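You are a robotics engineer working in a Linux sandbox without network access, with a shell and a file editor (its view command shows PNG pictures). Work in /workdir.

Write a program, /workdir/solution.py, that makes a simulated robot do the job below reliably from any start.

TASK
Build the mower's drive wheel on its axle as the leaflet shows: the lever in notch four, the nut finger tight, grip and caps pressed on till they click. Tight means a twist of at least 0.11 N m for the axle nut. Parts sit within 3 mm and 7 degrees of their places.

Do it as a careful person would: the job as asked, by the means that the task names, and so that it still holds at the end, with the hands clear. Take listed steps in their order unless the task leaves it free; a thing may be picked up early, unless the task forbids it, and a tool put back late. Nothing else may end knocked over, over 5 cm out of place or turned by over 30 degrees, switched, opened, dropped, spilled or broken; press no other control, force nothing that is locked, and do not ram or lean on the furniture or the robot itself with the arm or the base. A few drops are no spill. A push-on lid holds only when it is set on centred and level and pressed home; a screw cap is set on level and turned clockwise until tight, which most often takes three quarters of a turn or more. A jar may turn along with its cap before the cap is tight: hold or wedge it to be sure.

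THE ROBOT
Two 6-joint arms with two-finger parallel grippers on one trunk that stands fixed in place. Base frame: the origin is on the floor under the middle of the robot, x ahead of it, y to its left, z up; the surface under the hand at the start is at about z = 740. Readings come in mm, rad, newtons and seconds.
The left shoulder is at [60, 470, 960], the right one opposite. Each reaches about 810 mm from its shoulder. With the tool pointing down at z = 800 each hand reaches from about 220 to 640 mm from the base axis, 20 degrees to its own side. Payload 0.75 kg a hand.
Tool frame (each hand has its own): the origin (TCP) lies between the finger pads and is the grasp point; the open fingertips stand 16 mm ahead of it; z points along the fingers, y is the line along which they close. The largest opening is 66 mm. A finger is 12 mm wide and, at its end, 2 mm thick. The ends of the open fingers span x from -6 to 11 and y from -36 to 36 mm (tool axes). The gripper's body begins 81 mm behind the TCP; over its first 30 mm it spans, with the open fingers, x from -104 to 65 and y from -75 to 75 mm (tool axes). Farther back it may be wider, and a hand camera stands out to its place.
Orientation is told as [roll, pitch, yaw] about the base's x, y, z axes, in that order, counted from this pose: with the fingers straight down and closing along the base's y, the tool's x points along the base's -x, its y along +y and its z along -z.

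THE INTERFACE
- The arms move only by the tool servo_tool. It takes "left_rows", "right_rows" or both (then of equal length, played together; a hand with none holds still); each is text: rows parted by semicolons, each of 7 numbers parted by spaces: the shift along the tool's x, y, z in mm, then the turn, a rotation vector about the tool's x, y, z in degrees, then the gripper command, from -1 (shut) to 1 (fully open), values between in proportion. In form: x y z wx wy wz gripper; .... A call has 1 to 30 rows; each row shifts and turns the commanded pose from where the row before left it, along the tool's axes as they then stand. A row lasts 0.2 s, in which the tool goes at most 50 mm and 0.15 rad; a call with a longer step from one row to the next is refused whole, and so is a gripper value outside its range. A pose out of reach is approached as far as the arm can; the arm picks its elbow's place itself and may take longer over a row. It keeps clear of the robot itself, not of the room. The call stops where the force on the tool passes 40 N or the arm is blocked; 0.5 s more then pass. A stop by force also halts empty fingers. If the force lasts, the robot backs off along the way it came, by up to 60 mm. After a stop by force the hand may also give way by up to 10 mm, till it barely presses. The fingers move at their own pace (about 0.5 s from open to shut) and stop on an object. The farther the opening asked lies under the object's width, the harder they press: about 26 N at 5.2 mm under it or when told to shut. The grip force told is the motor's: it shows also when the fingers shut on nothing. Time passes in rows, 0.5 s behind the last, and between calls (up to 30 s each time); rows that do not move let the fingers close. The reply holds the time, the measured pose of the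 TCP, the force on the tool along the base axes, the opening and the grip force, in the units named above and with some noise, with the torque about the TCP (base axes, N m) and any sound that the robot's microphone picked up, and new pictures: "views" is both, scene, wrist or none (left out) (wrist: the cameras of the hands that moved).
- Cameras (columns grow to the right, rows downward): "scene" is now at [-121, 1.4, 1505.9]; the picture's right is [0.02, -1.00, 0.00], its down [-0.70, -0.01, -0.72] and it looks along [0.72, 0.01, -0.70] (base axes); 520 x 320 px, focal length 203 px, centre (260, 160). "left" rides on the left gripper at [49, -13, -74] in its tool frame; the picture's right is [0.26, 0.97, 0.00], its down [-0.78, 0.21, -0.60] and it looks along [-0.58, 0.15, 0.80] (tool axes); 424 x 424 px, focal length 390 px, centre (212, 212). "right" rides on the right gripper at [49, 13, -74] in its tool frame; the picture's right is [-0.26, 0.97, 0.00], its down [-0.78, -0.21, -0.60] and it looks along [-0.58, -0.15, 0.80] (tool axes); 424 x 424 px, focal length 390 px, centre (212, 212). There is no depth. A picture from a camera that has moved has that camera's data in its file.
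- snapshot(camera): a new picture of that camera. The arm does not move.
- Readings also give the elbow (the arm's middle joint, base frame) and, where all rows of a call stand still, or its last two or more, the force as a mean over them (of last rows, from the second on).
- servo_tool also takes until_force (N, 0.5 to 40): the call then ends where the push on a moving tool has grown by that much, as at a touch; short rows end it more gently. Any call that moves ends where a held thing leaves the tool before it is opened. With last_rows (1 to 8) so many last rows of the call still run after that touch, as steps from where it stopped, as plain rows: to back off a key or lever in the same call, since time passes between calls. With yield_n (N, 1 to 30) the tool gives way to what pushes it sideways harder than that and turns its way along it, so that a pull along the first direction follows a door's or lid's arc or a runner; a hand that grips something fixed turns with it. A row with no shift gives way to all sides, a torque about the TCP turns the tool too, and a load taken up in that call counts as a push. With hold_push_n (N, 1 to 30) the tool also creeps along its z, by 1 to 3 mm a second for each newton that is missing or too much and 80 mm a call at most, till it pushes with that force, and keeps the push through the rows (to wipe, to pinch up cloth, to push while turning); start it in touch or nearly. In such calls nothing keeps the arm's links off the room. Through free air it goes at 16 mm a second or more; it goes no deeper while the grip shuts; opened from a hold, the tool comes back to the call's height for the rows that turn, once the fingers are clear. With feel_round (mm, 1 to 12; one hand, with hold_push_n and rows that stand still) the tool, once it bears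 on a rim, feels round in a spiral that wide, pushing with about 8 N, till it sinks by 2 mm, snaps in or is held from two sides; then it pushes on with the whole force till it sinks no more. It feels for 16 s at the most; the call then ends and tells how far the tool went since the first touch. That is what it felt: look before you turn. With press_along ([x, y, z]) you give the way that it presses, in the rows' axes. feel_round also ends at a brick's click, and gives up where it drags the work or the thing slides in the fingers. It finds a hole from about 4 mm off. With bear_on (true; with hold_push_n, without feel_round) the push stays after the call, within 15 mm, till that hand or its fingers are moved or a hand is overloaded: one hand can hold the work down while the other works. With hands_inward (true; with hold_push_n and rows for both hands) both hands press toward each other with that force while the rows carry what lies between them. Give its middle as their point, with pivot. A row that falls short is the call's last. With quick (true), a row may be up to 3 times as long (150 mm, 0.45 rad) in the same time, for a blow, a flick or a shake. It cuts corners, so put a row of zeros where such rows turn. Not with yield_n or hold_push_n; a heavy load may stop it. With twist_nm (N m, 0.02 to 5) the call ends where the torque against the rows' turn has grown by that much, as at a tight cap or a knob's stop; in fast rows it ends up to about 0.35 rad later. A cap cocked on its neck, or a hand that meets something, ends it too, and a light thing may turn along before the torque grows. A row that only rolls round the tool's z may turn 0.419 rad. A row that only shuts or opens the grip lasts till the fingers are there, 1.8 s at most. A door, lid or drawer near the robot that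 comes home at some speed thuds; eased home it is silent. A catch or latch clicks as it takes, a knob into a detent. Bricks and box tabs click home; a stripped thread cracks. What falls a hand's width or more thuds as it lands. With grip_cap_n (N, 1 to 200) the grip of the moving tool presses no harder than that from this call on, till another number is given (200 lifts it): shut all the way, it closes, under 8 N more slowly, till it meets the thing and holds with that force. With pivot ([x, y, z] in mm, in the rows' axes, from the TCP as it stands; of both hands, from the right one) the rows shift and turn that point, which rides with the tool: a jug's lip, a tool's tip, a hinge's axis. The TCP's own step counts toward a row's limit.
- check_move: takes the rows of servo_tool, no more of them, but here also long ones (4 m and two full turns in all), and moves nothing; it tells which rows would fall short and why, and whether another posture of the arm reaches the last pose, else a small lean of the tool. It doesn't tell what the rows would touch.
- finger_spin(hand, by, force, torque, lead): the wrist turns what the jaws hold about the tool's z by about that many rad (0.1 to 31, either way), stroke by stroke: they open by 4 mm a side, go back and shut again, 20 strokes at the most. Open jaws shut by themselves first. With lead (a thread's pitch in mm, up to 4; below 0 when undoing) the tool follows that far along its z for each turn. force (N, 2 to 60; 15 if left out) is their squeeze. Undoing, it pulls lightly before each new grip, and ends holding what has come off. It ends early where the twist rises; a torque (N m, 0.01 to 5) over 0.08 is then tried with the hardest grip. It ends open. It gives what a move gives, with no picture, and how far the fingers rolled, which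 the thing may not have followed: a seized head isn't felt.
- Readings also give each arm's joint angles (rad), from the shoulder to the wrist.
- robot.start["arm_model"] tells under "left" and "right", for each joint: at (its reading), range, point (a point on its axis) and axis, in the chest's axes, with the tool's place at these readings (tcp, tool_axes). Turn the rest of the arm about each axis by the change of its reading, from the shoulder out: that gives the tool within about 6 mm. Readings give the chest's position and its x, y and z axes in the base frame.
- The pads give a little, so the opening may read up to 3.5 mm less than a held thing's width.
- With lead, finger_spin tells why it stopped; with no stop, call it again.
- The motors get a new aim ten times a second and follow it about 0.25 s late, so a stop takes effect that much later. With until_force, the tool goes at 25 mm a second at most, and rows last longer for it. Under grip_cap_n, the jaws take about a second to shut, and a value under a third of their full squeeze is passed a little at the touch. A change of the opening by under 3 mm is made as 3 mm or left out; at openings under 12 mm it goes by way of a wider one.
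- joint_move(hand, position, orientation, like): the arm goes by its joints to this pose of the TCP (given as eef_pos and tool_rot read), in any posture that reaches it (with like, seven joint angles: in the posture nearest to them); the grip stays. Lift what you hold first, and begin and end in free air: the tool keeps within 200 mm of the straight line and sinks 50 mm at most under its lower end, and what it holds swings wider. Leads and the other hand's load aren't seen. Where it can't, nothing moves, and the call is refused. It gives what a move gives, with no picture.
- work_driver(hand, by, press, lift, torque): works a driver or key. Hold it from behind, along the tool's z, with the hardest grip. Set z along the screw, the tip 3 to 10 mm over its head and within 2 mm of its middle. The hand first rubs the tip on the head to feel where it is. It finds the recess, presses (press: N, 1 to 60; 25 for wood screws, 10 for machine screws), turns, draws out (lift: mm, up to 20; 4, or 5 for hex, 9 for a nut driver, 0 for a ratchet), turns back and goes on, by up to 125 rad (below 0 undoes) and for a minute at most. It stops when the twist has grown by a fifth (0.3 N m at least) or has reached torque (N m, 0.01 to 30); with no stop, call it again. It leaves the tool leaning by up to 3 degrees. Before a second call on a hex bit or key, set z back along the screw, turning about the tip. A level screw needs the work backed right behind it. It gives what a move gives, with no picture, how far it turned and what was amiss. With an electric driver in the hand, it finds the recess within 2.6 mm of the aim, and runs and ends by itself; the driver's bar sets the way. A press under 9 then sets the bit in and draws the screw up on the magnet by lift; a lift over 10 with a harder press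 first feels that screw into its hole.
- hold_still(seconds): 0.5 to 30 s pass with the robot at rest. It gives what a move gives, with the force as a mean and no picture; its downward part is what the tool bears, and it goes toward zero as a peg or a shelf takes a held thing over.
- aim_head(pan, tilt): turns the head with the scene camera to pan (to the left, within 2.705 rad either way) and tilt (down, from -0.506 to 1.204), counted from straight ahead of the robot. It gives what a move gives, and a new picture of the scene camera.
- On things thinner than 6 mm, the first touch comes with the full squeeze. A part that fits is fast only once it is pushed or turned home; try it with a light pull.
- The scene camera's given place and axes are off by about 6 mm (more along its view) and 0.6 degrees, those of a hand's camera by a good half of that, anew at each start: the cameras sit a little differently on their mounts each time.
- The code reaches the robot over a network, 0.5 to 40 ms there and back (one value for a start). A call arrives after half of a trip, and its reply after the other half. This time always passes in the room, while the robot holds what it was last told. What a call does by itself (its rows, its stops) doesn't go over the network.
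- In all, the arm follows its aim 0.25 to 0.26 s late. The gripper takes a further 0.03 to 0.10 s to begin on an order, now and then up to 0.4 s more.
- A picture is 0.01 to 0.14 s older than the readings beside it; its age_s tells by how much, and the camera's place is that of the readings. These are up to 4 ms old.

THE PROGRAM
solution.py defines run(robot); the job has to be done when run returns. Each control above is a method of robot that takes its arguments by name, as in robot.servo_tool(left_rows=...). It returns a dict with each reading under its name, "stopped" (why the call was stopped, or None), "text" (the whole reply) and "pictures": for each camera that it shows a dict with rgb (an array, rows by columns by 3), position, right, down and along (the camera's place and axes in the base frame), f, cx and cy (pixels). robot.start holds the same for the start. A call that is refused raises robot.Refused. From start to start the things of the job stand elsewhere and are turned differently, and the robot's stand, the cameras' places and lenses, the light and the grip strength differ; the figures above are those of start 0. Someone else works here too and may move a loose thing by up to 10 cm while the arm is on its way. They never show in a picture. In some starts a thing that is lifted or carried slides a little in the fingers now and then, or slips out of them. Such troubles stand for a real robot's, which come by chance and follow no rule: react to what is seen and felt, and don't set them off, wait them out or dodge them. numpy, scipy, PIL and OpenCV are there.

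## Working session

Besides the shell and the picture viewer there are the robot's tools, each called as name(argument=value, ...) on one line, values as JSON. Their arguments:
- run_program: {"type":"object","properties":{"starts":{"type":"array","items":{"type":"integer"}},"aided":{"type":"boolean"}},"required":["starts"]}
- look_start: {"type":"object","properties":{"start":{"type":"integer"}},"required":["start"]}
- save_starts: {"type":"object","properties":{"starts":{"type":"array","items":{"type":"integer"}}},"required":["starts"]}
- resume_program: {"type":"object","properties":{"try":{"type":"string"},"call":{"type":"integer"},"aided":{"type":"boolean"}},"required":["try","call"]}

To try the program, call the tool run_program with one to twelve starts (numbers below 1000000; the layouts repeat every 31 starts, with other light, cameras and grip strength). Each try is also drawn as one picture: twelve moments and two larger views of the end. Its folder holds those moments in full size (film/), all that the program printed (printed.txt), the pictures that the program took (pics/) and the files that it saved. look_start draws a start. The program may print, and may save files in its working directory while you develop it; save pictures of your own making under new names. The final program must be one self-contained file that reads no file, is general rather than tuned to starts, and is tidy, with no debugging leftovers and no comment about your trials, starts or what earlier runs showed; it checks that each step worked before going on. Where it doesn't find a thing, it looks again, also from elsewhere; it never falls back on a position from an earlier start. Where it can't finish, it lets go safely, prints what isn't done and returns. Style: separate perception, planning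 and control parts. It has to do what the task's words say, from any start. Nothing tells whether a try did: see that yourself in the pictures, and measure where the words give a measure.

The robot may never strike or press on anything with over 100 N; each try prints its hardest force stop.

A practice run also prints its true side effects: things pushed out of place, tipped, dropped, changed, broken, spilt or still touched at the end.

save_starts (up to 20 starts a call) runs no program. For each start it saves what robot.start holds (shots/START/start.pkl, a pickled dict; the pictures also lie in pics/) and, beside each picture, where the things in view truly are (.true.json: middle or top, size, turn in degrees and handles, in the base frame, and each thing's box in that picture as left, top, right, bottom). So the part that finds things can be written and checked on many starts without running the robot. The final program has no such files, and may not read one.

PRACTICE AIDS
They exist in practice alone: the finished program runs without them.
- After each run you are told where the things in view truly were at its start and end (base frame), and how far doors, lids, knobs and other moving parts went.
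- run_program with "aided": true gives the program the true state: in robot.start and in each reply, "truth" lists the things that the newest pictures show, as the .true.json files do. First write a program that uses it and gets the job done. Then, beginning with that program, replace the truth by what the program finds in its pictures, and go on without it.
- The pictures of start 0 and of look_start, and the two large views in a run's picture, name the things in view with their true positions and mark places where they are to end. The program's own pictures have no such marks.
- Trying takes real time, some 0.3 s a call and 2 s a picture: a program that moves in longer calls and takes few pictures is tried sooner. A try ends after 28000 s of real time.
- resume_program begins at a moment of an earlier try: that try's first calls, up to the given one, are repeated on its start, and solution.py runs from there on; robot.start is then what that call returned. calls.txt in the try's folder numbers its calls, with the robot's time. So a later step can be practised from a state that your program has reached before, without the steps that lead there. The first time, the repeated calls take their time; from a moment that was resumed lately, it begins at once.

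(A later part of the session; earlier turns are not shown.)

```bash
cd /workdir && ls runs | tr '\n' ' ' | head -c 3000; echo; grep -H "not in the fingers\|no longer shows\|is not where" runs/0{2[5-9],3}*/printed.txt | cut -c1-150 | head -50; cat dev/devtail.py | head -c 7000
```

```text
002_start1 003_start0 004_start0 006_start3 006_start6 007_start17 007_start3 008_start17 008_start3 009_start17 009_start3 010_start2 010_start7 011_start0 011_start3 012_start0 012_start3 013_start3 014_start0 014_start3 014_start5 014_start7 015_start3 016_start3 017_start0 017_start1 017_start10 017_start17 017_start2 017_start20 017_start4 017_start5 017_start6 017_start7 017_start8 017_start9 018_start0 018_start3 018_start6 018_start9 019_start0 019_start3 019_start6 019_start9 020_start0 020_start3 020_start6 020_start9 021_start6 022_start0 022_start1 022_start10 022_start17 022_start20 022_start3 022_start5 022_start6 022_start7 022_start9 023_start10 023_start11 023_start12 023_start14 023_start17 023_start19 023_start20 023_start3 023_start4 023_start6 023_start7 023_start9 024_start20 025_start14 026_start20 027_start14 028_start14 029_start13 029_start15 029_start16 029_start18 029_start2 029_start31 029_start32 029_start35 029_start36 029_start41 029_start42 029_start8 030_start13 031_start33 031_start34 031_start37 031_start38 031_start40 031_start43 031_start44 031_start45 031_start48 031_start50 031_start51 031_start72 
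runs/029_start15/printed.txt:the lever grip is not where it was
runs/029_start2/printed.txt:the bronze bushing is not in the fingers, which stand at 0 mm
runs/029_start31/printed.txt:the dust shield is not where it was
runs/029_start41/printed.txt:the dust shield is not where it was
runs/031_start37/printed.txt:the hub cap is not where it was
runs/031_start40/printed.txt:the dust shield is not in the fingers, which stand at 0 mm
runs/031_start43/printed.txt:the height lever is not in the fingers, which stand at 0 mm
runs/031_start44/printed.txt:the bronze bushing is not where it was
runs/031_start45/printed.txt:the lever grip is not where it was
runs/031_start45/printed.txt:the ball bearing is not in the fingers, which stand at 0 mm
runs/031_start48/printed.txt:the ball bearing is not in the fingers, which stand at 0 mm


import pickle as _pk, traceback as _tb, os as _os
np.set_printoptions(precision=1,suppress=True,linewidth=200)
LOG=[];MOVES=[];PUSHES=[];PEEK=False;LAST=99;_N=[0,0];_OUT=open('notes.txt','w')
def note(*a): print('%4d'%_N[0],*a,file=_OUT,flush=True)
def show(view,things):
    im=cv2.resize((255*(view.rgb[...,::-1]/255.)**.75).astype('u1'),None,fx=1.5,fy=1.5,interpolation=cv2.INTER_CUBIC)
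    for (sh,T),col in zip(things,[(255,255,0),(255,0,255),(0,255,0)]):
        for u,v in view.project(carry(T,visible_edges(view,sh,T,[t for t in things if t[0] is not sh],pitch=5)[0]))*1.5: im[int(v-.5):int(v+1.5),int(u-.5):int(u+1.5)]=col
    im=im[::-1,::-1].copy();cv2.putText(im,str(_N[0]),(5,25),0,.9,(0,255,255),2);_os.makedirs('show',exist_ok=True);_N[1]+=1;cv2.imwrite('show/%04d_%03d.jpg'%tuple(_N),im)
class Spy:
    def __init__(s,robot): s._r=robot;s.start=robot.start;s.Refused=robot.Refused;LOG.append(('start',{},robot.start))
    def __getattr__(s,name):
        f=getattr(s._r,name)
        def g(**kw):
            r=f(**kw);_N[0]+=1;LOG.append((name,kw,{k:v for k,v in r.items() if k!='pictures'}))
            if r['stopped']: note('STOP',r['stopped'].split('):')[-1].split(';')[0][:90])
            for l in r['text'].split('\n'):
                if 'sound' in l or 'click' in l or 'heard' in l: note('SOUND',l)
            return r
        return g
def savelog(): _pk.dump(LOG,open('log.pkl','wb'));_pk.dump(MOVES,open('moves.pkl','wb'));_pk.dump([p[:3]+({k:v for k,v in p[3].items() if k!='pictures'},)+p[4:] for p in PUSHES],open('pushes.pkl','wb'))
_run=run
_print=print
def print(*a,**k):
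    _print(*a,**k)
    if 'file' not in k: note('PRINT',*a)
def run(robot):
    try: _run(Spy(robot))
    except Exception as e: note(_tb.format_exc()[-900:]);_print(repr(e)[:200])
    savelog()

RESUME=None;FORCE=[]
def _named():
    d={k:v for k,v in globals().items() if isinstance(v,Kind)}
    for k,v in list(d.items()): d['up'+k]=upright(v);d['side'+k]=on_side(v)
    d.update({'step%d'%i:s for i,s in enumerate(STEPS)});d.update({'laid%d'%i:s for i,s in enumerate(LAID_OUT)})
    d.update({'cls'+k:v for k,v in globals().items() if isinstance(v,type) and v.__module__==Kind.__module__})
    return d
import types as _ty
def _rebuild(name): 
    c=globals()[name];return c.__new__(c)
def _enc(o,memo,ids):
    if id(o) in ids: return ('@',ids[id(o)])
    if isinstance(o,Spy): return ('@','robot')
    if id(o) in memo: return ('#',id(o))
    if type(o).__module__==Kind.__module__ and hasattr(o,'__dict__'):
        memo[id(o)]=None;memo[id(o)]=(type(o).__name__,{k:_enc(v,memo,ids) for k,v in o.__dict__.items() if k not in('edge_maps','openness')});return ('#',id(o))
    if isinstance(o,dict): return ('d',[(_enc(k,memo,ids),_enc(v,memo,ids)) for k,v in o.items()])
    if isinstance(o,(list,tuple,set)): return (type(o).__name__,[_enc(v,memo,ids) for v in o])
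    return ('v',o)
def checkpoint(scout,tag=''):
    memo={};root=_enc(scout,memo,{id(v):k for k,v in _named().items()})
    _pk.dump((root,memo),open('state_%d.pkl'%_N[0],'wb'));note('CHECKPOINT',tag)
def restore(path,robot):
    root,memo=_pk.load(open(path,'rb'));names=_named();names['robot']=robot
    objs={i:_rebuild(c) for i,(c,_) in memo.items()}
    def dec(e):
        t,v=e
        if t=='@': return names[v]
        if t=='#': return objs[v]
        if t=='d': return {dec(a):dec(b) for a,b in v}
        if t=='v': return v
        return {'list':list,'tuple':tuple,'set':set}[t](dec(x) for x in v)
    for i,(c,d) in memo.items(): objs[i].__dict__.update({k:dec(v) for k,v in d.items()})
    for o in objs.values():
        if isinstance(o,Bench) and not hasattr(o,'board'): o.board=shifted(o.fixture.pose@pose((0,270,0)),(o.fixture.expected-o.fixture.pose)[:3,3])
    return dec(root)
def resumed(robot):
    import glob
    if robot.start['clock']<1: return None
    for path,call,clock,code in FORCE:
        if abs(clock-robot.start['clock'])<3:
            job=restore('/workdir/runs/'+path+'.pkl',robot);_N[0]=call;job.rig.reading=robot.start;bench=job.bench
            exec(code,{**globals(),**locals()});return job
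    key='%.1f %s %s'%(robot.start['clock'],np.round(robot.start['left_eef_pos']),np.round(robot.start['right_eef_pos']))
    for f in sorted(glob.glob('/workdir/runs/*/state_*.pkl'),reverse=True)[:400]:
        if RESUME and not any(r in f for r in RESUME): continue
        s=restore(f,robot);r=s.rig.reading
        if abs(r['clock']-robot.start['clock'])<3 and all(norm(np.array(robot.start[side+'_eef_pos'])-r[side+'_eef_pos'])<1.5 for side in HANDS):
            _N[0]=int(f.split('_')[-1][:-4]);note('resume',f,robot.start['clock']-r['clock'],[np.array(robot.start[side+'_eef_pos'])-r[side+'_eef_pos'] for side in HANDS])
            s.rig.reading=robot.start;return s
    raise RuntimeError('no state '+key)
def truth(rig,*names):
    for t in rig.reading.get('truth',[]):
        if any(n in str(t.get('name')) for n in names): note('   TRUTH',t['centre'],'yaw',t['yaw'],'tilt',t['tilt'],'z',t['foot_top_z'][0]-740)
def keep(tag,view,what,expected,bench,rig):
    kind=getattr(what,'kind',what);_os.makedirs('keep',exist_ok=True)
    ts=[t for t in rig.reading.get('truth',[]) if t['name']==kind.name]
    t=min(ts,key=lambda t:norm(np.array(t['centre'])-expected[:3,3])) if ts else None
    _pk.dump(dict(tag=tag,kind=kind.name,step=STEPS.index(what) if what in STEPS else None,pic=dict(rgb=view.rgb,f=view.focal,cx=view.centre[0],cy=view.centre[1]),camera=view.camera,tool=view.tool,opening=view.opening,expected=expected,
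      fixture=bench.fixture.pose,built={STEPS.index(s):T for s,T in bench.built.items()},truth=t),open('keep/%04d_%s.pkl'%(_N[0],tag),'wb'))
def peek(hand):
    if not PEEK: return
    old=hand.rig.reading;r=hand.rig.call('snapshot',camera=hand.arm.side);hand.rig.reading={**old,'pictures':r['pictures'],'truth':r.get('truth',[])}
    T=hand.part_pose;ts=[t for t in r.get('truth',[]) if t['name']==hand.kind.name]
    if ts:
        t=min(ts,key=lambda t:norm(np.array(t['centre'])-T[:3,3]));note('      true',t['foot_top_z'][0]-740,'tilt',t['tilt'],'yaw',t['yaw'])
    v=hand.arm.view();show(v,[(hand.kind.shape,T)]);keep('peek',v,hand.kind,T,hand.bench,hand.rig);hand.rig.reading=old
```

```bash
cd /workdir && cat src/10_solids.py src/20_fit.py | head -c 22000; cat dev/chk.py | head -c 5000
```

```text
# ====================================================================== shapes

NEAR = 0.35


def line_samples(a, b, spacing):
    count = max(1, int(norm(b - a) / spacing + 0.3))
    share = (np.arange(count)[:, None] + 0.5) / count
    return a + (b - a) * share, np.tile(unit(b - a), (count, 1))


def circle_samples(centre, radius, spacing):
    count = int(np.clip(2 * math.pi * radius / spacing, 10, 120))
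    angles = np.arange(count) * 2 * math.pi / count
    c, s = np.cos(angles), np.sin(angles)
    return centre + radius * np.c_[c, s, 0 * c], np.c_[-s, c, 0 * c]


class Turned:
    """A solid of revolution about an upright axis, from its (radius, height) profile.

    The profile's corners listed in `faint` give no edges.
    """

    def __init__(self, profile, at=(0, 0), faint=()):
        self.profile = np.array(profile, float)
        self.at = np.array([at[0], at[1], 0.0])
        self.faint = faint

    def edges(self, eye, spacing):
        found = [circle_samples(self.at + z * UP, r, spacing)
                 for i, (r, z) in enumerate(self.profile) if r > 0 and i not in self.faint]
        eye = eye - self.at
        away, bearing = math.hypot(eye[0], eye[1]), math.atan2(eye[1], eye[0])
        for (r0, z0), (r1, z1) in zip(self.profile, self.profile[1:]):
            if z1 - z0 < 1.5:
                continue
            cosine = (r0 + (r1 - r0) / (z1 - z0) * (eye[2] - z0)) / max(away, 1e-6)
            if abs(cosine) < 1:
                for side in (-1, 1):
                    angle = bearing + side * math.acos(cosine)
                    out = np.array([math.cos(angle), math.sin(angle), 0.0])
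                    found.append(line_samples(self.at + out * r0 + z0 * UP,
                                              self.at + out * r1 + z1 * UP, spacing))
        return found

    def hit(self, origin, ray):
        """How far each ray goes till it meets the solid."""
        o, d = (origin - self.at)[:, None, :], ray[:, None, :]
        (r0, z0), (r1, z1) = self.profile[:-1].T, self.profile[1:].T
        dr, dz = r1 - r0, np.where(abs(z1 - z0) < 1e-3, 1e-3, z1 - z0)
        base, rate = r0 + dr / dz * (o[..., 2] - z0), dr / dz * d[..., 2]
        a = d[..., 0] ** 2 + d[..., 1] ** 2 - rate ** 2
        b = o[..., 0] * d[..., 0] + o[..., 1] * d[..., 1] - base * rate
        c = o[..., 0] ** 2 + o[..., 1] ** 2 - base ** 2
        a, square = np.where(abs(a) < 1e-12, 1e-12, a), b * b - a * c
        nearest = np.full(len(ray), np.inf)
        for sign in (-1, 1):
            t = (-b + sign * np.sqrt(np.maximum(square, 0))) / a
            share = (o[..., 2] + t * d[..., 2] - z0) / dz
            real = (square > 0) & (t > NEAR) & (share >= 0) & (share <= 1)
            nearest = np.minimum(nearest, np.where(real, t, np.inf).min(1))
        return nearest


class Slab:
    """A flat piece between two heights, from its outline and its round holes (x, y, radius)."""

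    GRAIN = 0.2

    def __init__(self, outline, low, high, holes=(), underside=True):
        self.outline, self.low, self.high = np.array(outline, float), low, high
        self.holes = holes
        self.levels = (low, high) if underside else (high,)
        self.corner = self.outline.min(0) - 1
        size = np.ceil((self.outline.max(0) + 1 - self.corner) / self.GRAIN).astype(int)
        self.mask = np.zeros(size[::-1], np.uint8)
        cv2.fillPoly(self.mask, [np.round((self.outline - self.corner) / self.GRAIN).astype(np.int32)], 1)
        for x, y, r in holes:
            centre = np.round(((x, y) - self.corner) / self.GRAIN).astype(int)
            cv2.circle(self.mask, tuple(centre.tolist()), round(r / self.GRAIN), 0, -1)
        self.mask = cv2.erode(self.mask, np.ones((3, 3), np.uint8))

    def edges(self, eye, spacing):
        ring = np.vstack([self.outline, self.outline[:1]])
        way = np.r_[0, np.cumsum(np.linalg.norm(np.diff(ring, axis=0), axis=1))]
        count = max(12, int(way[-1] / spacing))
        at = (np.arange(count) + 0.5) * way[-1] / count
        side = np.searchsorted(way, at) - 1
        along = unit(np.diff(ring, axis=0))[side]
        points = ring[side] + along * (at - way[side])[:, None]
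        found = []
        for z in self.levels:
            found.append((np.c_[points, np.full(count, z)], np.c_[along, np.zeros(count)]))
            found += [circle_samples(np.array([x, y, z]), r, spacing) for x, y, r in self.holes]
        if len(self.outline) <= 8:
            found += [line_samples(np.r_[p, self.low], np.r_[p, self.high], spacing) for p in self.outline]
        return found

    def hit(self, origin, ray):
        rise = np.where(abs(ray[:, 2]) < 1e-3, 1e-3, ray[:, 2])
        levels = np.linspace(self.low + 0.02, self.high - 0.02, 3 + int(self.high - self.low))
        t = (levels - origin[:, 2:]) / rise[:, None]
        cell = np.round((origin[:, None, :2] + t[..., None] * ray[:, None, :2] - self.corner) / self.GRAIN)
        cell = np.clip(cell, 0, np.array(self.mask.shape[::-1]) - 1).astype(int)
        solid = (self.mask[cell[..., 1], cell[..., 0]] > 0) & (t > NEAR)
        return np.where(solid, t, np.inf).min(1)


class Wedge:
    """The convex hull of some corners; `lines` are the pairs of corners that show as edges."""

    def __init__(self, corners, lines=()):
        self.corners, self.lines = np.array(corners, float), lines
        self.faces = ConvexHull(self.corners).equations

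    def edges(self, eye, spacing):
        return [line_samples(self.corners[a], self.corners[b], spacing) for a, b in self.lines]

    def hit(self, origin, ray):
        outside = origin @ self.faces[:, :3].T + self.faces[:, 3] + 0.05
        rate = ray @ self.faces[:, :3].T
        t = -outside / np.where(abs(rate) < 1e-9, 1e-9, rate)
        enter = np.maximum(np.where(rate < 0, t, -np.inf).max(1), NEAR)
        leave = np.where(rate >= 0, t, np.inf).min(1)
        return np.where(enter < leave, enter, np.inf)


class Placed:
    """A shape at a pose, as one solid of a larger shape."""

    def __init__(self, shape, T):
        self.shape, self.pose = shape, T

    def edges(self, eye, spacing):
        points, tangents = self.shape.edges(self.pose, eye, spacing)
        return [(carry(self.pose, points), tangents @ self.pose[:3, :3].T)]

    def hit(self, origin, ray):
        return self.shape.hit(self.pose, origin, ray)


class Shape:
    """Solids that move together; `frame` is their pose in the shape's own frame."""

    def __init__(self, *solids, frame=np.eye(4)):
        self.solids, self.frame = solids, frame

    def hit(self, T, origin, ray):
        T = T @ self.frame
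        origin = carry(inverse(T), np.broadcast_to(origin, ray.shape))
        ray = ray @ T[:3, :3]
        return np.min([solid.hit(origin, ray) for solid in self.solids], axis=0)

    def edges(self, T, eye, spacing):
        """Points on the shape's edges as seen from the eye, and their tangents, in its own frame."""
        eye = carry(inverse(T @ self.frame), eye)
        found = [edge for solid in self.solids for edge in solid.edges(eye, spacing)]
        points, tangents = (np.vstack(column) for column in zip(*found))
        return carry(self.frame, points), tangents @ self.frame[:3, :3].T

# ====================================================================== perception: pictures and edge fits

def sample(image, pixels):
    """The image at any array of pixel places, interpolated."""
    flat = (pixels.reshape(-1, 2) - 0.5).astype(np.float32)
    rows = 1 + len(flat) // 1024
    grid = np.resize(flat, (rows, 1024, 2))
    values = cv2.remap(image, grid, None, cv2.INTER_LINEAR, borderMode=cv2.BORDER_REPLICATE)
    return values.reshape(rows * 1024, -1)[:len(flat)].reshape(pixels.shape[:-1] + image.shape[2:])


def edge_maps(tone):
    """How well each pixel passes for an edge, for eight directions of its normal."""
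    gx, gy = (cv2.Sobel(tone, cv2.CV_32F, dx, 1 - dx, scale=0.19) for dx in (1, 0))
    xx, xy, yy = (cv2.transform(product, np.ones((1, 3))) for product in (gx * gx, gx * gy, gy * gy))
    maps = []
    for angle in np.arange(8) * math.pi / 8:
        c, s = math.cos(angle), math.sin(angle)
        across = c * c * xx + 2 * c * s * xy + s * s * yy
        maps.append(cv2.GaussianBlur(across / (4 * (xx + yy) - 3 * across + 0.5 ** 2), (0, 0), 1.0))
    return np.array(maps)


def direction_bins(normals):
    return np.round(np.arctan2(normals[:, 1], normals[:, 0]) * 8 / math.pi).astype(int) % 8


class View:
    """A picture with the pose of its camera, and the bodies (shape, pose) known to stand in the way."""

    def __init__(self, picture, camera=None, screens=()):
        self.rgb = np.asarray(picture["rgb"])
        self.focal = float(picture["f"])
        self.centre = np.array([picture["cx"], picture["cy"]], float)
        self.size = np.array(self.rgb.shape[1::-1])
        self.camera = camera_pose(picture) if camera is None else camera
        self.screens = list(screens)
        self.tone = cv2.GaussianBlur(np.sqrt(self.rgb.astype(np.float32) + 6), (0, 0), 0.6)

    @cached_property
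    def edge_maps(self):
        return edge_maps(self.tone)

    @property
    def eye(self):
        return self.camera[:3, 3]

    def project(self, points):
        local = carry(inverse(self.camera), points)
        return local[..., :2] / np.maximum(local[..., 2:], 1.0) * self.focal + self.centre

    def rays(self, pixels):
        flat = (np.asarray(pixels, float) - self.centre) / self.focal
        return unit(np.concatenate([flat, np.ones_like(flat[..., :1])], -1) @ self.camera[:3, :3].T)

    def on_level(self, pixels, height):
        rays = self.rays(pixels)
        return self.eye + rays * (height - self.eye[2]) / np.minimum(rays[..., 2:], -1e-3)

    def framed(self, pixels, margin=3):
        return ((pixels > margin) & (pixels < self.size - margin)).all(-1)

    def unhidden(self, points, bodies):
        shown = np.ones(len(points), bool)
        way = self.eye - points
        reach, ray = np.linalg.norm(way, axis=1), unit(way)
        for shape, T in bodies:
            if shown.any():
                shown[shown] = shape.hit(T, points[shown], ray[shown]) > reach[shown] - 15
        return shown

    def sees(self, points, bodies=()):
        """Which points are in the picture and hidden by no known body."""
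        shown = self.framed(self.project(points))
        shown[shown] = self.unhidden(points[shown], [*bodies, *self.screens])
        return shown

    def normals(self, points, tangents):
        along = unit(self.project(points + 0.05 * tangents) - self.project(points))
        return np.stack([-along[..., 1], along[..., 0]], -1)

    def contrast(self, pixels, normals, steps):
        """The colour step across each edge sample, at each of `steps` pixels along its normal."""
        line = np.r_[steps[0] - 1, steps[0] - 0.5, steps, steps[-1] + 0.5, steps[-1] + 1]
        places = pixels[:, None] + line[:, None] * normals[:, None]
        aside = np.c_[normals[:, 1], -normals[:, 0]][:, None]
        tone = sum(sample(self.tone, places + k * aside) for k in (-1.2, 0, 1.2)) / 3
        return np.linalg.norm(tone[:, 3:-1] - tone[:, 1:-3], axis=-1)


def camera_pose(picture):
    axes = np.array([picture["right"], picture["down"], picture["along"]], float).T
    left, _, right = np.linalg.svd(axes)
    return pose(picture["position"], left @ right)


@dataclass
class Fit:
    """A pose found in a picture.

    `support` is the share of `count` edge samples that the picture bears out. `unbiased` is the pose by the
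    picture alone, and `weight` tells how firmly the picture holds it.
    """
    pose: np.ndarray
    support: float = 0.0
    count: int = 0
    weight: np.ndarray = field(default_factory=lambda: np.zeros((6, 6)))
    unbiased: np.ndarray = None


def visible_edges(view, shape, T, bodies=(), pitch=3.0):
    spacing = pitch * norm(view.eye - T[:3, 3]) / view.focal
    points, tangents = shape.edges(T, view.eye, spacing)
    shown = view.sees(carry(T, points), [(shape, T), *bodies])
    return points[shown], tangents[shown]


def share_in_sight(view, shape, T, bodies=()):
    """The share of a shape's near side that is in the picture and behind nothing else."""
    points = carry(T, shape.edges(T, view.eye, 4.0)[0])
    points = points[view.unhidden(points, [(shape, T)])]
    return float(view.sees(points, bodies).mean()) if len(points) else 0.0


def match_edges(view, points, tangents, reach):
    """For each edge sample: its pixel, its normal, how far off the picture's edge lies, and that edge's worth."""
    pixels, normals = view.project(points), view.normals(points, tangents)
    steps = np.arange(-math.ceil(reach) - 1, math.ceil(reach) + 1.1, 0.5)
    contrast = view.contrast(pixels, normals, steps)
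    left, middle, right = contrast[:, :-2], contrast[:, 1:-1], contrast[:, 2:]
    worth = middle ** 2 / (middle ** 2 + 0.45 ** 2) * ((middle >= left) & (middle > right))
    best = np.argmax(worth * middle ** 0.3 * np.exp(-0.5 * (steps[1:-1] / (0.6 * reach)) ** 2), axis=1)
    row = np.arange(len(points))
    left, middle, right = left[row, best], middle[row, best], right[row, best]
    gap = steps[1:-1][best] + 0.25 * np.clip((right - left) / np.maximum(2 * middle - left - right, 1e-6), -1, 1)
    return pixels, normals, gap, worth[row, best]


def pixel_rates(view, points, normals, origin):
    """How fast each sample moves along its normal as the shape shifts, and turns about its origin."""
    local = carry(inverse(view.camera), points)
    slope = np.c_[normals, -(normals * local[:, :2]).sum(1) / local[:, 2]] * view.focal / local[:, 2:]
    slope = slope @ view.camera[:3, :3].T
    return np.c_[slope, np.cross(points - origin, slope)]


def weights(*spread):
    return np.diag(1 / np.array(spread, float) ** 2)


def fit_edges(view, shape, start, prior, expected=None, bodies=(), reaches=(5, 3, 2, 1.5)):
    """Moves a shape from `start` onto the picture's edges; `prior` weighs its offset from `expected`."""
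    T, expected = start, start if expected is None else expected
    for reach in reaches:
        own, own_tangents = visible_edges(view, shape, T, bodies)
        if len(own) < 12:
            return Fit(start)
        for _ in range(3):
            points = carry(T, own)
            _, normals, gap, worth = match_edges(view, points, own_tangents @ T[:3, :3].T, reach)
            rates = pixel_rates(view, points, normals, T[:3, 3])
            step = np.zeros(6)
            for _ in range(3):
                trust = worth / (1 + ((gap - rates @ step) / (0.35 * reach)) ** 2) / (0.9 * reach) ** 2
                weight = rates.T @ (rates * trust[:, None])
                step = np.linalg.solve(weight + prior, rates.T @ (trust * gap) - prior @ offset(T, expected))
            T = nudged(T, step)
    support = float(np.mean(worth * np.exp(-0.5 * ((gap - rates @ step) / 0.8) ** 2)))
    return Fit(T, support, len(own), weight,
               nudged(T, np.linalg.solve(weight + 0.02 * prior, prior @ offset(T, expected))))


def seek(view, shape, T, radius, bodies=(), stride=2):
    """The shape slid across the picture, by up to `radius` pixels, to where its edges match best."""
    own, tangents = visible_edges(view, shape, T, bodies, pitch=4.0)
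    if len(own) < 12:
        return T
    thin = slice(None, None, 1 + len(own) // 400)
    points, tangents = carry(T, own[thin]), tangents[thin] @ T[:3, :3].T
    pixels, normals = view.project(points).astype(int), view.normals(points, tangents)
    way = direction_bins(normals)
    span = int(radius // stride) * stride
    maps = np.pad(view.edge_maps, ((0, 0), (span, span), (span, span)), constant_values=0.15)
    score = sum(maps[w, v:v + 2 * span + 1:stride, u:u + 2 * span + 1:stride] for w, (u, v) in zip(way, pixels))
    shifts = np.arange(-span, span + 1, stride)
    score = score * (1 - 0.12 * (shifts[:, None] ** 2 + shifts ** 2) / radius ** 2)
    row, column = np.unravel_index(np.argmax(score), score.shape)
    middle = pixels.mean(0)
    R = swing(view.rays(middle), view.rays(middle + (shifts[column], shifts[row])))
    return shifted(T, (R - np.eye(3)) @ (points.mean(0) - view.eye))

import sys;sys.path.insert(0,'/workdir/dev')
from lib import *
load();os.chdir('/tmp');exec(open('/workdir/dev/devtail.py').read())
def state(run,n=None):
    fs=sorted(glob.glob('/workdir/runs/%s/state_*.pkl'%run),key=lambda f:int(f.split('_')[-1][:-4]))
    s=restore(fs[0] if n is None else '/workdir/runs/%s/state_%d.pkl'%(run,n),None)
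    return getattr(s,'scout',s)
def views(run,s,a,b):
    L=pickle.load(open('/workdir/runs/%s/log.pkl'%run,'rb'))
    for f in sorted(glob.glob('/workdir/runs/%s/pics/*.png'%run),key=lambda f:int(os.path.basename(f).split('_')[0])):
        k=int(os.path.basename(f).split('_')[0]);side=f.split('_')[-1][:-4]
        if side=='scene' or k<a-5 or k>b+60: continue
        p=pic(f);arm=s.rig.arms[side]
        c=[(norm(carry(read_pose(L[n][2],side),(49,-13 if side=='left' else 13,-74))-p['position'])+.01*abs(n-k),n) for n in range(max(0,k-70),min(len(L),k+5)) if side+'_eef_pos' in L[n][2]]
        d,n=min(c)
        if d<12 and a<=n<=b: r=L[n][2];yield n,side,HandView(p,arm.gauge,arm.linkage.joints(read_pose(r,side)),r[side+'_gripper_width'])
```

```bash
cd /workdir && cp -r src src_031 && cat dev/ed.py && cat dev/lib.py | head -c 3000 && cat src/25_calib.py src/40_plan.py | head -c 16000; ls dev
```

```text
import re
def sub(path, old, new, count=1):
    s = open(path).read()
    assert s.count(old) >= 1, (path, old[:70])
    assert count != 1 or s.count(old) == 1, ('many', path, old[:70])
    open(path, 'w').write(s.replace(old, new))
def between(path, start, end, new):
    s = open(path).read()
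    i = s.index(start); j = s.index(end, i + 1) if end else len(s)
    open(path, 'w').write(s[:i] + new + s[j:])
import glob,pickle,json,sys,os,time
def load(upto=99):
    src=''.join(open(f).read() for f in sorted(glob.glob('/workdir/src/*.py')) if int(os.path.basename(f)[:2])<=upto)
    open('/tmp/_all.py','w').write(src)
    exec(compile(src,'/tmp/_all.py','exec'),sys._getframe(1).f_globals)
import numpy as np,cv2
np.set_printoptions(precision=2,suppress=True,linewidth=200)
def pic(path):
    c=json.load(open(path[:-4]+'.json'));c['rgb']=cv2.imread(path)[...,::-1].copy();return c
def draw(view,sets,k=2,box=None,gam=0.75):
    im=(255*(view.rgb[...,::-1]/255.)**gam).astype('u1')
    x0,y0,x1,y1=[int(v) for v in (box if box is not None else (0,0,im.shape[1],im.shape[0]))]
    pad=400;im=cv2.copyMakeBorder(im,pad,pad,pad,pad,cv2.BORDER_CONSTANT)
    im=cv2.resize(im[y0+pad:y1+pad,x0+pad:x1+pad],None,fx=k,fy=k,interpolation=cv2.INTER_CUBIC)
    cols=[(255,255,0),(255,0,255),(0,255,0),(0,128,255)]
    for i,P in enumerate(sets):
        if len(P)==0: continue
        for u,v in (view.project(P)-[x0,y0])*k:
            if 0<=u<im.shape[1]-1 and 0<=v<im.shape[0]-1:
                im[int(v-.5):int(v-.5)+2,int(u-.5):int(u-.5)+2]=cols[i%4]
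    return im
def tile(ims,cols,out='/workdir/v/b.png',scale=1):
    h=max(i.shape[0] for i in ims);w=max(i.shape[1] for i in ims)
    W=np.zeros((h*((len(ims)+cols-1)//cols),w*cols,3),'u1')
    for i,m in enumerate(ims): W[h*(i//cols):h*(i//cols)+m.shape[0],w*(i%cols):w*(i%cols)+m.shape[1]]=m
    if scale!=1: W=cv2.resize(W,None,fx=scale,fy=scale,interpolation=cv2.INTER_AREA)
    cv2.imwrite(out,W)

def scatter(sets,title='',w=500,h=420):
    im=np.full((h,w,3),255,'u1');P=np.vstack(sets);lo,hi=P.min(0),P.max(0);lo,hi=lo-(hi-lo)*.05,hi+(hi-lo)*.05
    f=lambda p:(int((p[0]-lo[0])/(hi[0]-lo[0])*w),int(h-(p[1]-lo[1])/(hi[1]-lo[1])*h))
    for k in (0,1):
        st=10**np.floor(np.log10((hi[k]-lo[k])/3));st*=5 if (hi[k]-lo[k])/st>20 else 2 if (hi[k]-lo[k])/st>10 else 1
        for v in np.arange(np.ceil(lo[k]/st),hi[k]/st)*st:
            a,b=lo.copy(),hi.copy();a[k]=b[k]=v;cv2.line(im,f(a),f(b),(120,)*3 if abs(v)<1e-9 else (220,)*3,1);x,y=f(a);cv2.putText(im,'%g'%round(v,6),(x+2,y-3),0,.4,(0,0,0),1)
    for S,c in zip(sets,[(200,0,0),(0,0,220),(0,150,0),(0,150,200),(150,0,150)]*3):
        for p in S: cv2.circle(im,f(p),2,c,-1)
    cv2.putText(im,title,(40,18),0,.6,(0,0,0),1);return im


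# ====================================================================== perception: calibration

ON_TABLE = weights(30, 30, 0.25, 0.002, 0.002, 0.4)


class Gauge:
    """Turns one arm's readings into true poses, by the errors of its joints and of its camera's mount."""

    SPREAD = np.r_[0.02, 0.015, 0.02, 0.04, 0.04, 0.04, 4, 4, 4, 0.006, 0.006, 0.006]

    def __init__(self, linkage, tool, picture):
        self.linkage, self.picture = linkage, picture
        self.given_mount = inverse(tool) @ camera_pose(picture)
        self.errors = np.zeros(12)

    @property
    def trim(self):
        return self.errors[:6]

    @property
    def mount(self):
        return nudged(self.given_mount, self.errors[6:])

    def tool(self, read):
        return self.linkage.tool(read + self.trim)

    def open_hand(self):
        """A view that tells what the open fingers hide."""
        return HandView(self.picture, self, np.zeros(6), OPENING)

    def rates(self, read, point):
        """How a point seen by the camera shifts and turns with each error."""
        tool = self.tool(read)
        axes, lever = tool[:3, :3], point - (tool @ self.mount)[:3, 3]
        by_mount = np.block([[axes, np.cross(axes.T, lever).T], [np.zeros((3, 3)), axes]])
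        return np.hstack([self.linkage.rates(read + self.trim, point), by_mount])


class HandView(View):
    """A picture of a hand's camera, placed by that arm's gauge."""

    def __init__(self, picture, gauge, read, opening):
        super().__init__(picture)
        self.gauge, self.read, self.opening = gauge, read, opening
        self.place()

    def place(self):
        self.tool = self.gauge.tool(self.read)
        self.camera = self.tool @ self.gauge.mount
        self.screens = [(finger_shape(self.opening), self.tool)]

    @cached_property
    def openness(self):
        """For each pixel, how many pixels it is from the fingers and the picture's border."""
        mask = np.pad(np.ones(self.size[::-1] - 2, np.uint8), 1)
        for finger in self.screens[0][0].solids:
            corners = self.project(carry(self.tool, finger.corners)).astype(np.int32)
            cv2.fillConvexPoly(mask, cv2.convexHull(corners), 0)
        return cv2.distanceTransform(mask, cv2.DIST_L2, 3)


class Mark:
    """The pose of something that stands still; `prior` weighs its offset from where it was first taken to be."""

    def __init__(self, T, prior=ON_TABLE):
        self.pose = self.expected = T
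        self.prior = prior


def softened(view, fit, size):
    """A fit's weight, allowing for what is unknown of the arm's pose and of the shape, which is `size` across."""
    ray = fit.pose[:3, 3] - view.eye
    doubt = np.diag(np.r_[np.full(3, 0.2), np.full(3, 0.001 + 0.4 / size)] ** 2)
    doubt[:3, :3] += np.outer(ray, ray) * (0.2 / size) ** 2
    return fit.weight @ np.linalg.inv(np.eye(6) + doubt @ fit.weight)


class Survey:
    """Finds the errors of both arms and the poses of all marks together, from every sighting so far."""

    def __init__(self, gauges):
        self.gauges, self.sightings = list(gauges), []

    def add(self, view, mark, fit, size):
        self.sightings.append((view.gauge, view.read, mark, inverse(view.camera) @ fit.unbiased,
                               softened(view, fit, size)))

    def solve(self, rounds=2):
        marks = list(dict.fromkeys(sighting[2] for sighting in self.sightings))
        first = dict(zip(self.gauges, range(0, 24, 12))) | {mark: 24 + 6 * i for i, mark in enumerate(marks)}
        prior = block_diag(*[weights(*Gauge.SPREAD)] * 2, *(mark.prior for mark in marks))
        for _ in range(rounds):
            drift = np.concatenate([gauge.errors for gauge in self.gauges]
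                                   + [offset(mark.pose, mark.expected) for mark in marks])
            terms = []
            for gauge, read, mark, seen, weight in self.sightings:
                T = gauge.tool(read) @ gauge.mount @ seen
                columns = np.r_[first[gauge] + np.arange(12), first[mark] + np.arange(6)]
                terms.append((columns, np.hstack([gauge.rates(read, T[:3, 3]), -np.eye(6)]),
                              offset(T, mark.pose), weight))
            step = self.robust_step(terms, prior, drift)
            for gauge in self.gauges:
                gauge.errors = gauge.errors + step[first[gauge]:first[gauge] + 12]
            for mark in marks:
                mark.pose = nudged(mark.pose, step[first[mark]:first[mark] + 6])

    @staticmethod
    def robust_step(terms, prior, drift):
        trust = np.ones(len(terms))
        for _ in range(4):
            normal, pull = prior.copy(), prior @ drift
            for share, (columns, rates, miss, weight) in zip(trust, terms):
                normal[np.ix_(columns, columns)] += share * rates.T @ weight @ rates
                pull[columns] += share * rates.T @ weight @ miss
            step = -np.linalg.solve(normal, pull)
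            left = [(miss + rates @ step[columns], weight) for columns, rates, miss, weight in terms]
            trust = np.array([1 / (1 + miss @ weight @ miss / 12) for miss, weight in left])
        return step


# ====================================================================== planning: room and reach

LEAST_BEND = 0.2
JOINT_LOW = np.array([-2.1, -1.3, LEAST_BEND + 0.21, -2.4, 0.2, -3.0])
JOINT_HIGH = np.array([2.1, 1.205, 2.85, 2.4, 2.15, 3.0])
JOINT_RESERVE = np.array([0.1, 0.065, 0.15, 0.2, 0.1, 0.15])
JOINT_ARMS = np.array([600, 600, 500, 330, 330, 300])


def rim_points(x0, x1, y0, y1, z, spacing):
    corners = np.array(oblong(x0, x1, y0, y1), float)
    sides = [np.linspace(a, b, math.ceil(norm(b - a) / spacing), endpoint=False)
             for a, b in zip(corners, np.roll(corners, -1, 0))]
    return np.c_[np.vstack(sides), np.full(sum(map(len, sides)), z)]


def hand_points(*openings):
    """Points on the gripper in the tool's frame, at one opening or more, and the room that each is to keep."""
    table = np.array(FINGER + ((-80, -25, 23.5, 7, 42),))[::-1]
    finger = np.vstack([rim_points(*(np.interp(z, table[:, 0], column) for column in table.T[1:]), z, spacing)
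                        for z, spacing in ((16.3, 4), (11, 5), (4, 6), (-5, 8), (-16, 10), (-28, 12), (-40, 12),
                                           (-52, 12), (-66, 14), (-80, 14))])
    finger = np.vstack([finger + (0, opening / 2, 0) for opening in openings])
    body = [rim_points(-35, 35, -75, 75, z, 16) for z in (-81, -120)]
    body += [rim_points(-104, -60, -24, 24, -81, 15), rim_points(-104, -60, -24, 24, -135, 24),
             rim_points(36, 65, -28, 28, -62, 15), rim_points(36, 65, -28, 28, -92, 28),
             rim_points(-40, 40, -40, 40, -200, 40)]
    points = np.vstack([finger, finger * (1, -1, 1), *body])
    return points, np.interp(-points[:, 2], (-16.3, 0, 40, 80), (0, 1.5, 4, 7))


def finger_points(opening, spare):
    """Points that lie `spare` outside the fingers' ends, and the room that each is to keep."""
    table = np.array(FINGER)[::-1]
    rims = []
    for z in (16.3, 8, -4):
        x0, x1, y0, y1 = (np.interp(z, table[:, 0], column) for column in table.T[1:])
        rims.append(rim_points(x0 - spare, x1 + spare, y0, y1 + spare, z - 0.6 * spare, 5))
    finger = np.vstack(rims) + (0, opening / 2, 0)
    return np.vstack([finger, finger * (1, -1, 1)]), np.zeros(2 * len(finger))


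def clearance(poses, points, room, obstacles):
    """For each pose, the least gap of the points to the table and the obstacles, less the room they keep."""
    placed = carry(poses, points)
    least = (placed[..., 2] - TABLE - room).min(-1)
    low, high = placed.reshape(-1, 3).min(0) - 30, placed.reshape(-1, 3).max(0) + 30
    for thing in obstacles:
        if thing.top > low[2] and np.all((thing.at > low[:2] - thing.radius) & (thing.at < high[:2] + thing.radius)):
            least = np.minimum(least, (thing.gaps(placed) - room).min(-1))
    return least


def in_reach(q, reserve=1.0):
    return ((q > JOINT_LOW + reserve * JOINT_RESERVE) & (q < JOINT_HIGH - reserve * JOINT_RESERVE)).all(-1)


def strain(q):
    """How awkward a posture is: a stretched elbow, a straight wrist, joints near their ends."""
    return (np.maximum(0, 0.9 - q[..., 2]) * 3 + np.maximum(0, 0.6 - q[..., 4]) * 3
            + np.maximum(0, abs(q[..., 5]) - 2.2) + 0.15 * abs(q[..., 3]))


def viewpoints(gauge, target, distances, obstacles):
    """Postures whose camera sees the target between the open fingers, and how far off plumb each looks at it.

    In each of them the fingers also have room to shut.
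    """
    turn, lean, distance = grid(np.radians(np.arange(-150, 151, 15)), np.radians(np.arange(-35, 41, 7.5)), distances)
    R = tool_axes(gauge.linkage.bearing(target) + turn, lean)
    eye = gauge.mount[:3, 3]
    sight = unit((0, 0, 8) - eye)
    poses = pose(target - R @ eye - R @ sight * distance[:, None], R)
    q = gauge.linkage.joints(poses)
    good = in_reach(q)
    if good.any():
        good[good] = clearance(poses[good], *hand_points(0, OPENING / 2, OPENING), obstacles) > 12
    return q[good], np.arccos(-(R @ sight)[good, 2]), distance[good]


def spread_out(postures, first, count):
    """Postures as unlike each other as can be, in an order that keeps the way short."""
    chosen = [first]
    while len(chosen) < count:
        apart = np.linalg.norm((postures[:, None] - np.array(chosen)) * (2, 2, 2, 1, 1.5, 0.7), axis=-1).min(1)
        chosen.append(postures[np.argmax(apart)])
    tour = [chosen.pop(0)]
    while chosen:
        tour.append(chosen.pop(int(np.argmin([abs((q - tour[-1]) * JOINT_ARMS).max() for q in chosen]))))
    return tour


def eased(length, step):
    """Shares of a way, from rest to rest, with no step longer than `step`."""
    count = max(1, math.ceil(length / step))
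    speeds = np.minimum(1, (np.minimum(np.arange(count + 2), np.arange(count + 2)[::-1]) + 1) / 2)
    return np.cumsum(speeds) / speeds.sum() if count > 1 else np.array([1.0])


def joint_line(start, goal, step):
    return start + (goal - start) * eased(abs((goal - start) * JOINT_ARMS).max(), step)[:, None]


def straight_line(linkage, start, goal, step):
    change = offset(goal, start)
    shares = eased(max(norm(change[:3]), norm(change[3:]) * 200), step)
    return linkage.joints(np.array([nudged(start, change * share) for share in shares]), LEAST_BEND)


def route(linkage, start, goal, points, room, obstacles, step=40.0):
    """Joint angles from one posture to another: straight up as far as needed, across, and straight down."""
    ends = linkage.tool(np.array([start, goal]))
    needed = np.clip(clearance(ends, points, room, obstacles).min() - 2, 3, 14)
    far = norm(ends[1, :2, 3] - ends[0, :2, 3]) > 120
    least = np.maximum(0, TABLE + 58 - carry(ends, points)[..., 2].min(1)) * far
    for height in (0, *(TABLE + np.arange(50, 330, 25))):
        rises = np.maximum(least, height - ends[:, 2, 3])
        if height and np.all(rises == least):
            continue
        over = shifted(ends, rises[:, None] * UP)
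        across = linkage.joints(over, LEAST_BEND)
        if clearance(linkage.tool(joint_line(*across, 12)), points, room, obstacles).min() > needed:
            break
    legs = [straight_line(linkage, ends[0], over[0], step * 0.6)] if rises[0] > 1 else []
    legs.append(joint_line(*across, step))
    if rises[1] > 1:
        legs.append(straight_line(linkage, over[1], ends[1], step * 0.6))
    return np.vstack(legs)
an1.py
an2.py
base.py
boards.pkl
chk.py
data9.py
det.py
devtail.py
ds.py
ed.py
err1.py
err2.py
exp1.py
exp2.py
fix.pkl
fix2.pkl
fix3.pkl
fixposes.pkl
grav.py
grid.py
lead.py
lead2.py
lead3.py
lg.py
lib.py
map.py
mb.py
mb2.py
mb3.py
mb4.py
mbf.py
mbp.py
mock.py
names.py
neg.py
neg2.py
neg3.py
opt.py
ortho.py
parts.pkl
sc.py
sh.py
st.py
stiff.py
stiff2.py
t1.py
t2.py
t3.py
t4.py
t5.py
tri.py
wl.py
```

```bash
cd /workdir && cat src/50_arm.py | head -c 16000; grep -n "CHECKPOINT\|PRINT" runs/031_start43/notes.txt | head -20; grep -n "CHECKPOINT\|PRINT" runs/031_start45/notes.txt | tail -12
```

```text
# ====================================================================== control: the arms

class Trouble(Exception):
    """A step did not work out; the message says what was seen or felt."""


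def read_pose(reading, side):
    roll, pitch, yaw = reading[side + "_tool_rot"]
    return pose(reading[side + "_eef_pos"], turn_z(yaw) @ turn_y(pitch) @ turn_x(roll) @ turn_y(math.pi))


class Arm:
    """One arm. Poses are true ones: the readings corrected by the gauge.

    The joints sag and stop short of their aim, so each aim is led by a margin, which is refined as the arm moves.
    They are also soft, so a force is made by aiming beyond where they stand.
    """

    # Per joint: a fixed share, and a share for each mm by which the hand's weight hangs out from the joint.
    SAG = np.array([[0, -2, 6.5, 0, 0, 0], [0, 0.054, 0, 0.052, 0.063, 0]]) / 1000
    SLACK = np.array([[2.6, 5.9, 7.5, 2.3, 3.4, 3.5], [0, 0.028, 0, 0.03, 0.009, 0]]) / 1000
    STIFFNESS = np.array([140, 245, 340, 72, 180, 50]) * 1000.0

    def __init__(self, rig, side):
        self.rig, self.side = rig, side
        start = rig.reading
        self.linkage = Linkage(start["arm_model"][side], np.array(start["chest position"]))
        self.aim = read_pose(start, side)
        self.gauge = Gauge(self.linkage, self.aim, start["pictures"][side])
        self.learnt = np.zeros((2, 6))
        self.way = np.zeros(6)
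        self.opening, self.stop = OPENING, None

    @property
    def read_joints(self):
        return self.linkage.joints(read_pose(self.rig.reading, self.side))

    @property
    def joints(self):
        return self.read_joints + self.gauge.trim

    @property
    def tool(self):
        return self.linkage.tool(self.joints)

    @property
    def width(self):
        return float(self.rig.reading[self.side + "_gripper_width"])

    @property
    def load(self):
        """How hard the tool presses down."""
        reading = self.rig.reading
        return float((reading.get(self.side + "_mean force") or reading[self.side + "_contact_force"])[2])

    def view(self):
        """What the hand's camera shows now."""
        if self.side not in self.rig.reading.get("pictures", {}):
            self.play([], 1, picture=True)
        return HandView(self.rig.reading["pictures"][self.side], self.gauge, self.read_joints, self.width)

    def margins(self, q, way):
        """How far the aim has to lead each joint that goes down (-1), up (1) or is to bear no force (0)."""
        overhang = -self.linkage.rates(q, carry(self.linkage.tool(q), (0, 0, -110)))[2]
        slack = self.SLACK[0] + self.SLACK[1] * abs(overhang) + (self.learnt[1] - self.learnt[0]) / 2
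        return self.learnt.mean(0) - self.SAG[0] - self.SAG[1] * overhang + way * slack

    def state_aim(self):
        """Tells the robot the aim outright; left to rows alone, its own idea of the aim drifts away."""
        R = self.aim[:3, :3] @ turn_y(math.pi)
        angles = [math.atan2(R[2, 1], R[2, 2]), -math.asin(R[2, 0]), math.atan2(R[1, 0], R[0, 0])]
        before, n = self.tool, _N[0]  #D
        with suppress(self.rig.robot.Refused):
            self.rig.call("joint_move", hand=self.side, position=self.aim[:3, 3].tolist(), orientation=angles,
                          like=list(self.rig.reading[self.side + "_joint angles"]))
        note("    aim", "REFUSED" if n == _N[0] else "", offset(self.tool, before)[:3])  #D

    def sync(self):
        """Aims the arm at where it stands; needed wherever the rows sent so far don't tell its aim."""
        self.aim = self.linkage.tool(self.read_joints + self.margins(self.joints, 0))
        self.way = np.zeros(6)
        self.state_aim()

    def send(self, aims, **options):
        rows = []
        for aim in aims:
            step = inverse(self.aim) @ aim
            numbers = np.r_[step[:3, 3], np.degrees(rotvec(step[:3, :3])), 2 * self.opening / OPENING - 1]
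            rows.append(" ".join(f"{n:.4f}" for n in numbers))
            self.aim = aim
        self.stop = self.rig.call("servo_tool", **{self.side + "_rows": ";".join(rows)}, **options)["stopped"]
        if self.stop or "feel_round" in options:
            self.sync()
        return not self.stop

    def play(self, aims, rest=0, picture=False, **options):
        """Sends the aims as rows, then `rest` rows that stand still. True unless the robot stopped the move."""
        steps, last = [], self.aim
        for aim in aims:
            step = offset(aim, last)
            count = max(1, math.ceil(max(norm(step[:3]) / 48, norm(step[3:]) / 0.145)))
            steps += [nudged(last, step * (i + 1) / count) for i in range(count)]
            last = aim
        steps += [last] * rest
        for first in range(0, len(steps), 30):
            views = {"views": "wrist"} if picture and first + 30 >= len(steps) else {}
            if not self.send(steps[first:first + 30], **views, **options):
                return False
        return True

    def follow(self, goals, free=True, picture=False, **options):
        """Takes the joints through the goals. In free air the margins are refined by where they end."""
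        start = reached = self.joints
        aims, margin = [], self.linkage.joints(self.aim) - self.read_joints
        for goal in goals:
            moves = abs(goal - reached) > 0.0009
            self.way = np.where(moves, np.sign(goal - reached), self.way)
            reached = np.where(moves, goal, reached)
            margin = np.where(moves | (self.way == 0), self.margins(reached, self.way), margin)
            aims.append(self.linkage.tool(reached - self.gauge.trim + margin))
        if not self.play(aims, 2 if picture else 1, picture, **options):
            return False
        MOVES.append((self.side, self.linkage.joints(self.aim), self.read_joints, self.way.copy(), reached - start, reached - self.joints, free, _N[0]))  #D
        if free:
            miss = np.clip(reached - self.joints, -0.012, 0.012) * (reached != start)
            self.learnt += miss * np.array([np.where(self.way < 0, 0.35, 0.1), np.where(self.way > 0, 0.35, 0.1)])
            self.learnt = np.clip(self.learnt, -0.02, 0.02)
        return True

    def slide(self, goal, step=12.0, **options):
        return self.follow(straight_line(self.linkage, self.tool, goal, step), **options)

    def dip_to(self, point, height):
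        """The shift that a point of the tool would make if the shoulder joint alone took it to that height."""
        place = carry(self.tool, point)
        way = self.linkage.rates(self.joints, place)[:3, 1]
        return way * (height - place[2]) / way[2]

    def line_up(self, point, target, tolerance, turn=None, rounds=6):
        """Brings a point of the tool onto the line along which it will dip to the target.

        This is left to the wrist, whose joints move in the finest steps. `turn` tells how far the tool is
        yet to turn about the vertical.
        """
        height, gain, last = carry(self.tool, point)[2], 1.0, math.inf
        for _ in range(rounds):
            place = carry(self.tool, point)
            miss = np.r_[target - place - self.dip_to(point, target[2]), 0, 0, turn() if turn else 0]
            note("    line up", miss[:2], miss[5] * 57, place[2] - height)  #D
            if place[2] < height - 2.5:
                self.dip(point, height - 0.5)
                continue
            if norm(miss[:2]) < tolerance and abs(miss[5]) < 0.006:
                break
            gain, last = gain * (0.6 if norm(miss[:2]) > max(last, tolerance) else 1), norm(miss[:2])
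            rates = self.linkage.rates(self.joints, place)
            care = weights(0.2, 0.2, 1.5, 0.01, 0.01, 0.002 if turn else 0.01)
            coarse = max(0.0004, 0.0003 * norm(miss) ** 2)
            change = gain * np.linalg.solve(rates.T @ care @ rates + weights(coarse, coarse, coarse, 0.03, 0.03, 0.03),
                                            rates.T @ care @ miss)
            if self.load > 9 or not self.follow([self.joints + change * 0.5, self.joints + change]):
                break

    def dip(self, point, height, **options):
        """Takes a point of the tool to a height by the shoulder joint alone: its way is then exact, however it jerks."""
        place = carry(self.tool, point)
        angle = (height - place[2]) / self.linkage.rates(self.joints, place)[2, 1]
        shares = eased(abs(height - place[2]), 3.0)
        return self.follow(self.joints + np.outer(shares, (0, angle, 0, 0, 0, 0)), **options)

    def feel(self, width, force=4.0):
        """Sinks straight down till the tool bears, feels round for a way on, and sinks till it bears again."""
        lower = self.linkage.joints(shifted(self.tool, -25 * UP)) - self.gauge.trim
        down = unit(self.linkage.tool(lower)[:3, 3] - self.linkage.tool(self.read_joints)[:3, 3]) @ self.aim[:3, :3]
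        self.send([self.aim] * 3, hold_push_n=force, feel_round=width, press_along=down.tolist())

    def push(self, point, force, move=np.zeros(6), rows=5, rest=2):
        """Leans on what a point of the tool touches, with about this force beyond the friction.

        The joints are also urged by `move`; the shoulder, which does most of the work, is urged in any case.
        """
        give = self.linkage.rates(self.joints, carry(self.tool, point))[:3].T @ force / self.STIFFNESS
        way = np.clip(np.where(np.arange(6) == 1, give + move, move) / 0.004, -1, 1)
        goal = self.read_joints + move + give + self.margins(self.joints, way)
        self.way = np.zeros(6)
        return self.play(self.linkage.tool(np.linspace(self.linkage.joints(self.aim), goal, rows + 1)[1:]), rest)

    def press(self, tool, point, force, done=lambda: False, along=-UP):
        """Presses down harder and harder, keeping to the plumb line through the pose `tool`.

        It ends when `done` says so, or when the tool sinks no more under this force.
        """
        asked, sunk = 0.0, 0.0
        for _ in range(22):
            if done() or (self.load > force - 2.5 or asked > 1.2 * force) and sunk < 0.4:
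                break
            asked += np.clip(0.8 * (force - self.load), 0, 6 if sunk < 1.5 else 1)
            before = carry(self.tool, point)[2]
            lower = shifted(tool, (before - np.clip(sunk + 1, 1, 5) - carry(tool, point)[2]) * UP)
            pressed = self.push(point, asked * along, self.linkage.joints(lower, LEAST_BEND) - self.joints, rows=4, rest=3)
            sunk = before - carry(self.tool, point)[2]
            PUSHES.append((self.side, self.linkage.joints(self.aim) - self.read_joints - self.margins(self.joints, 0), self.read_joints, self.rig.reading, asked, pressed))  #D
            note("    press", round(asked), carry(self.tool, point) - np.r_[carry(tool, point)[:2], TABLE], offset(self.tool, tool)[3:] * 57, np.array(self.rig.reading[self.side + "_contact_force"]), self.load, self.rig.clicks)  #D
            if not pressed:
                break

    def relax(self):
        """Takes all push off the tool, leaving it where it is."""
        for _ in range(2):
            start = self.joints
            self.push((0, 0, 0), np.zeros(3), rows=3, rest=0)
            if abs(self.joints - start).max() < 0.004:
                break

    def set_opening(self, opening):
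        self.opening = float(np.clip(opening, 0, OPENING))
        self.play([], 2)


class Rig:
    """The robot with its newest reading."""

    def __init__(self, robot):
        self.robot, self.reading = robot, robot.start
        self.arms = {side: Arm(self, side) for side in HANDS}
        self.clicks = 0

    def call(self, name, **arguments):
        self.reading = getattr(self.robot, name)(**arguments)
        self.clicks += bool(re.search("heard:.*(snap|click)", self.reading["text"]))
        return self.reading
79:  60 CHECKPOINT height lever
93:  74 PRINT the height lever is not in the fingers, which stand at 0 mm
178: 169 PRINT the height lever is not found
280: 273 PRINT the height lever is not found
394: 392 PRINT the height lever is not found
395: 392 PRINT Stopping: the height lever is not found
397: 394 PRINT Not done: height lever, bronze bushing, dust shield, lever grip, ball bearing, bronze washer, spacer sleeve, pinion gear, pinion cap, drive wheel, ball bearing, steel washer, axle nut, hub cap
287: 307 CHECKPOINT bronze washer
317: 342 CHECKPOINT spacer sleeve
355: 385 CHECKPOINT pinion gear
384: 418 CHECKPOINT pinion cap
430: 471 CHECKPOINT drive wheel
471: 522 CHECKPOINT ball bearing
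484: 536 PRINT the ball bearing is not in the fingers, which stand at 0 mm
578: 648 PRINT the ball bearing is not found
684: 756 PRINT the ball bearing is not found
790: 861 PRINT the ball bearing is not found
791: 861 PRINT Stopping: the ball bearing is not found
793: 863 PRINT Not done: ball bearing, steel washer, axle nut, hub cap
```

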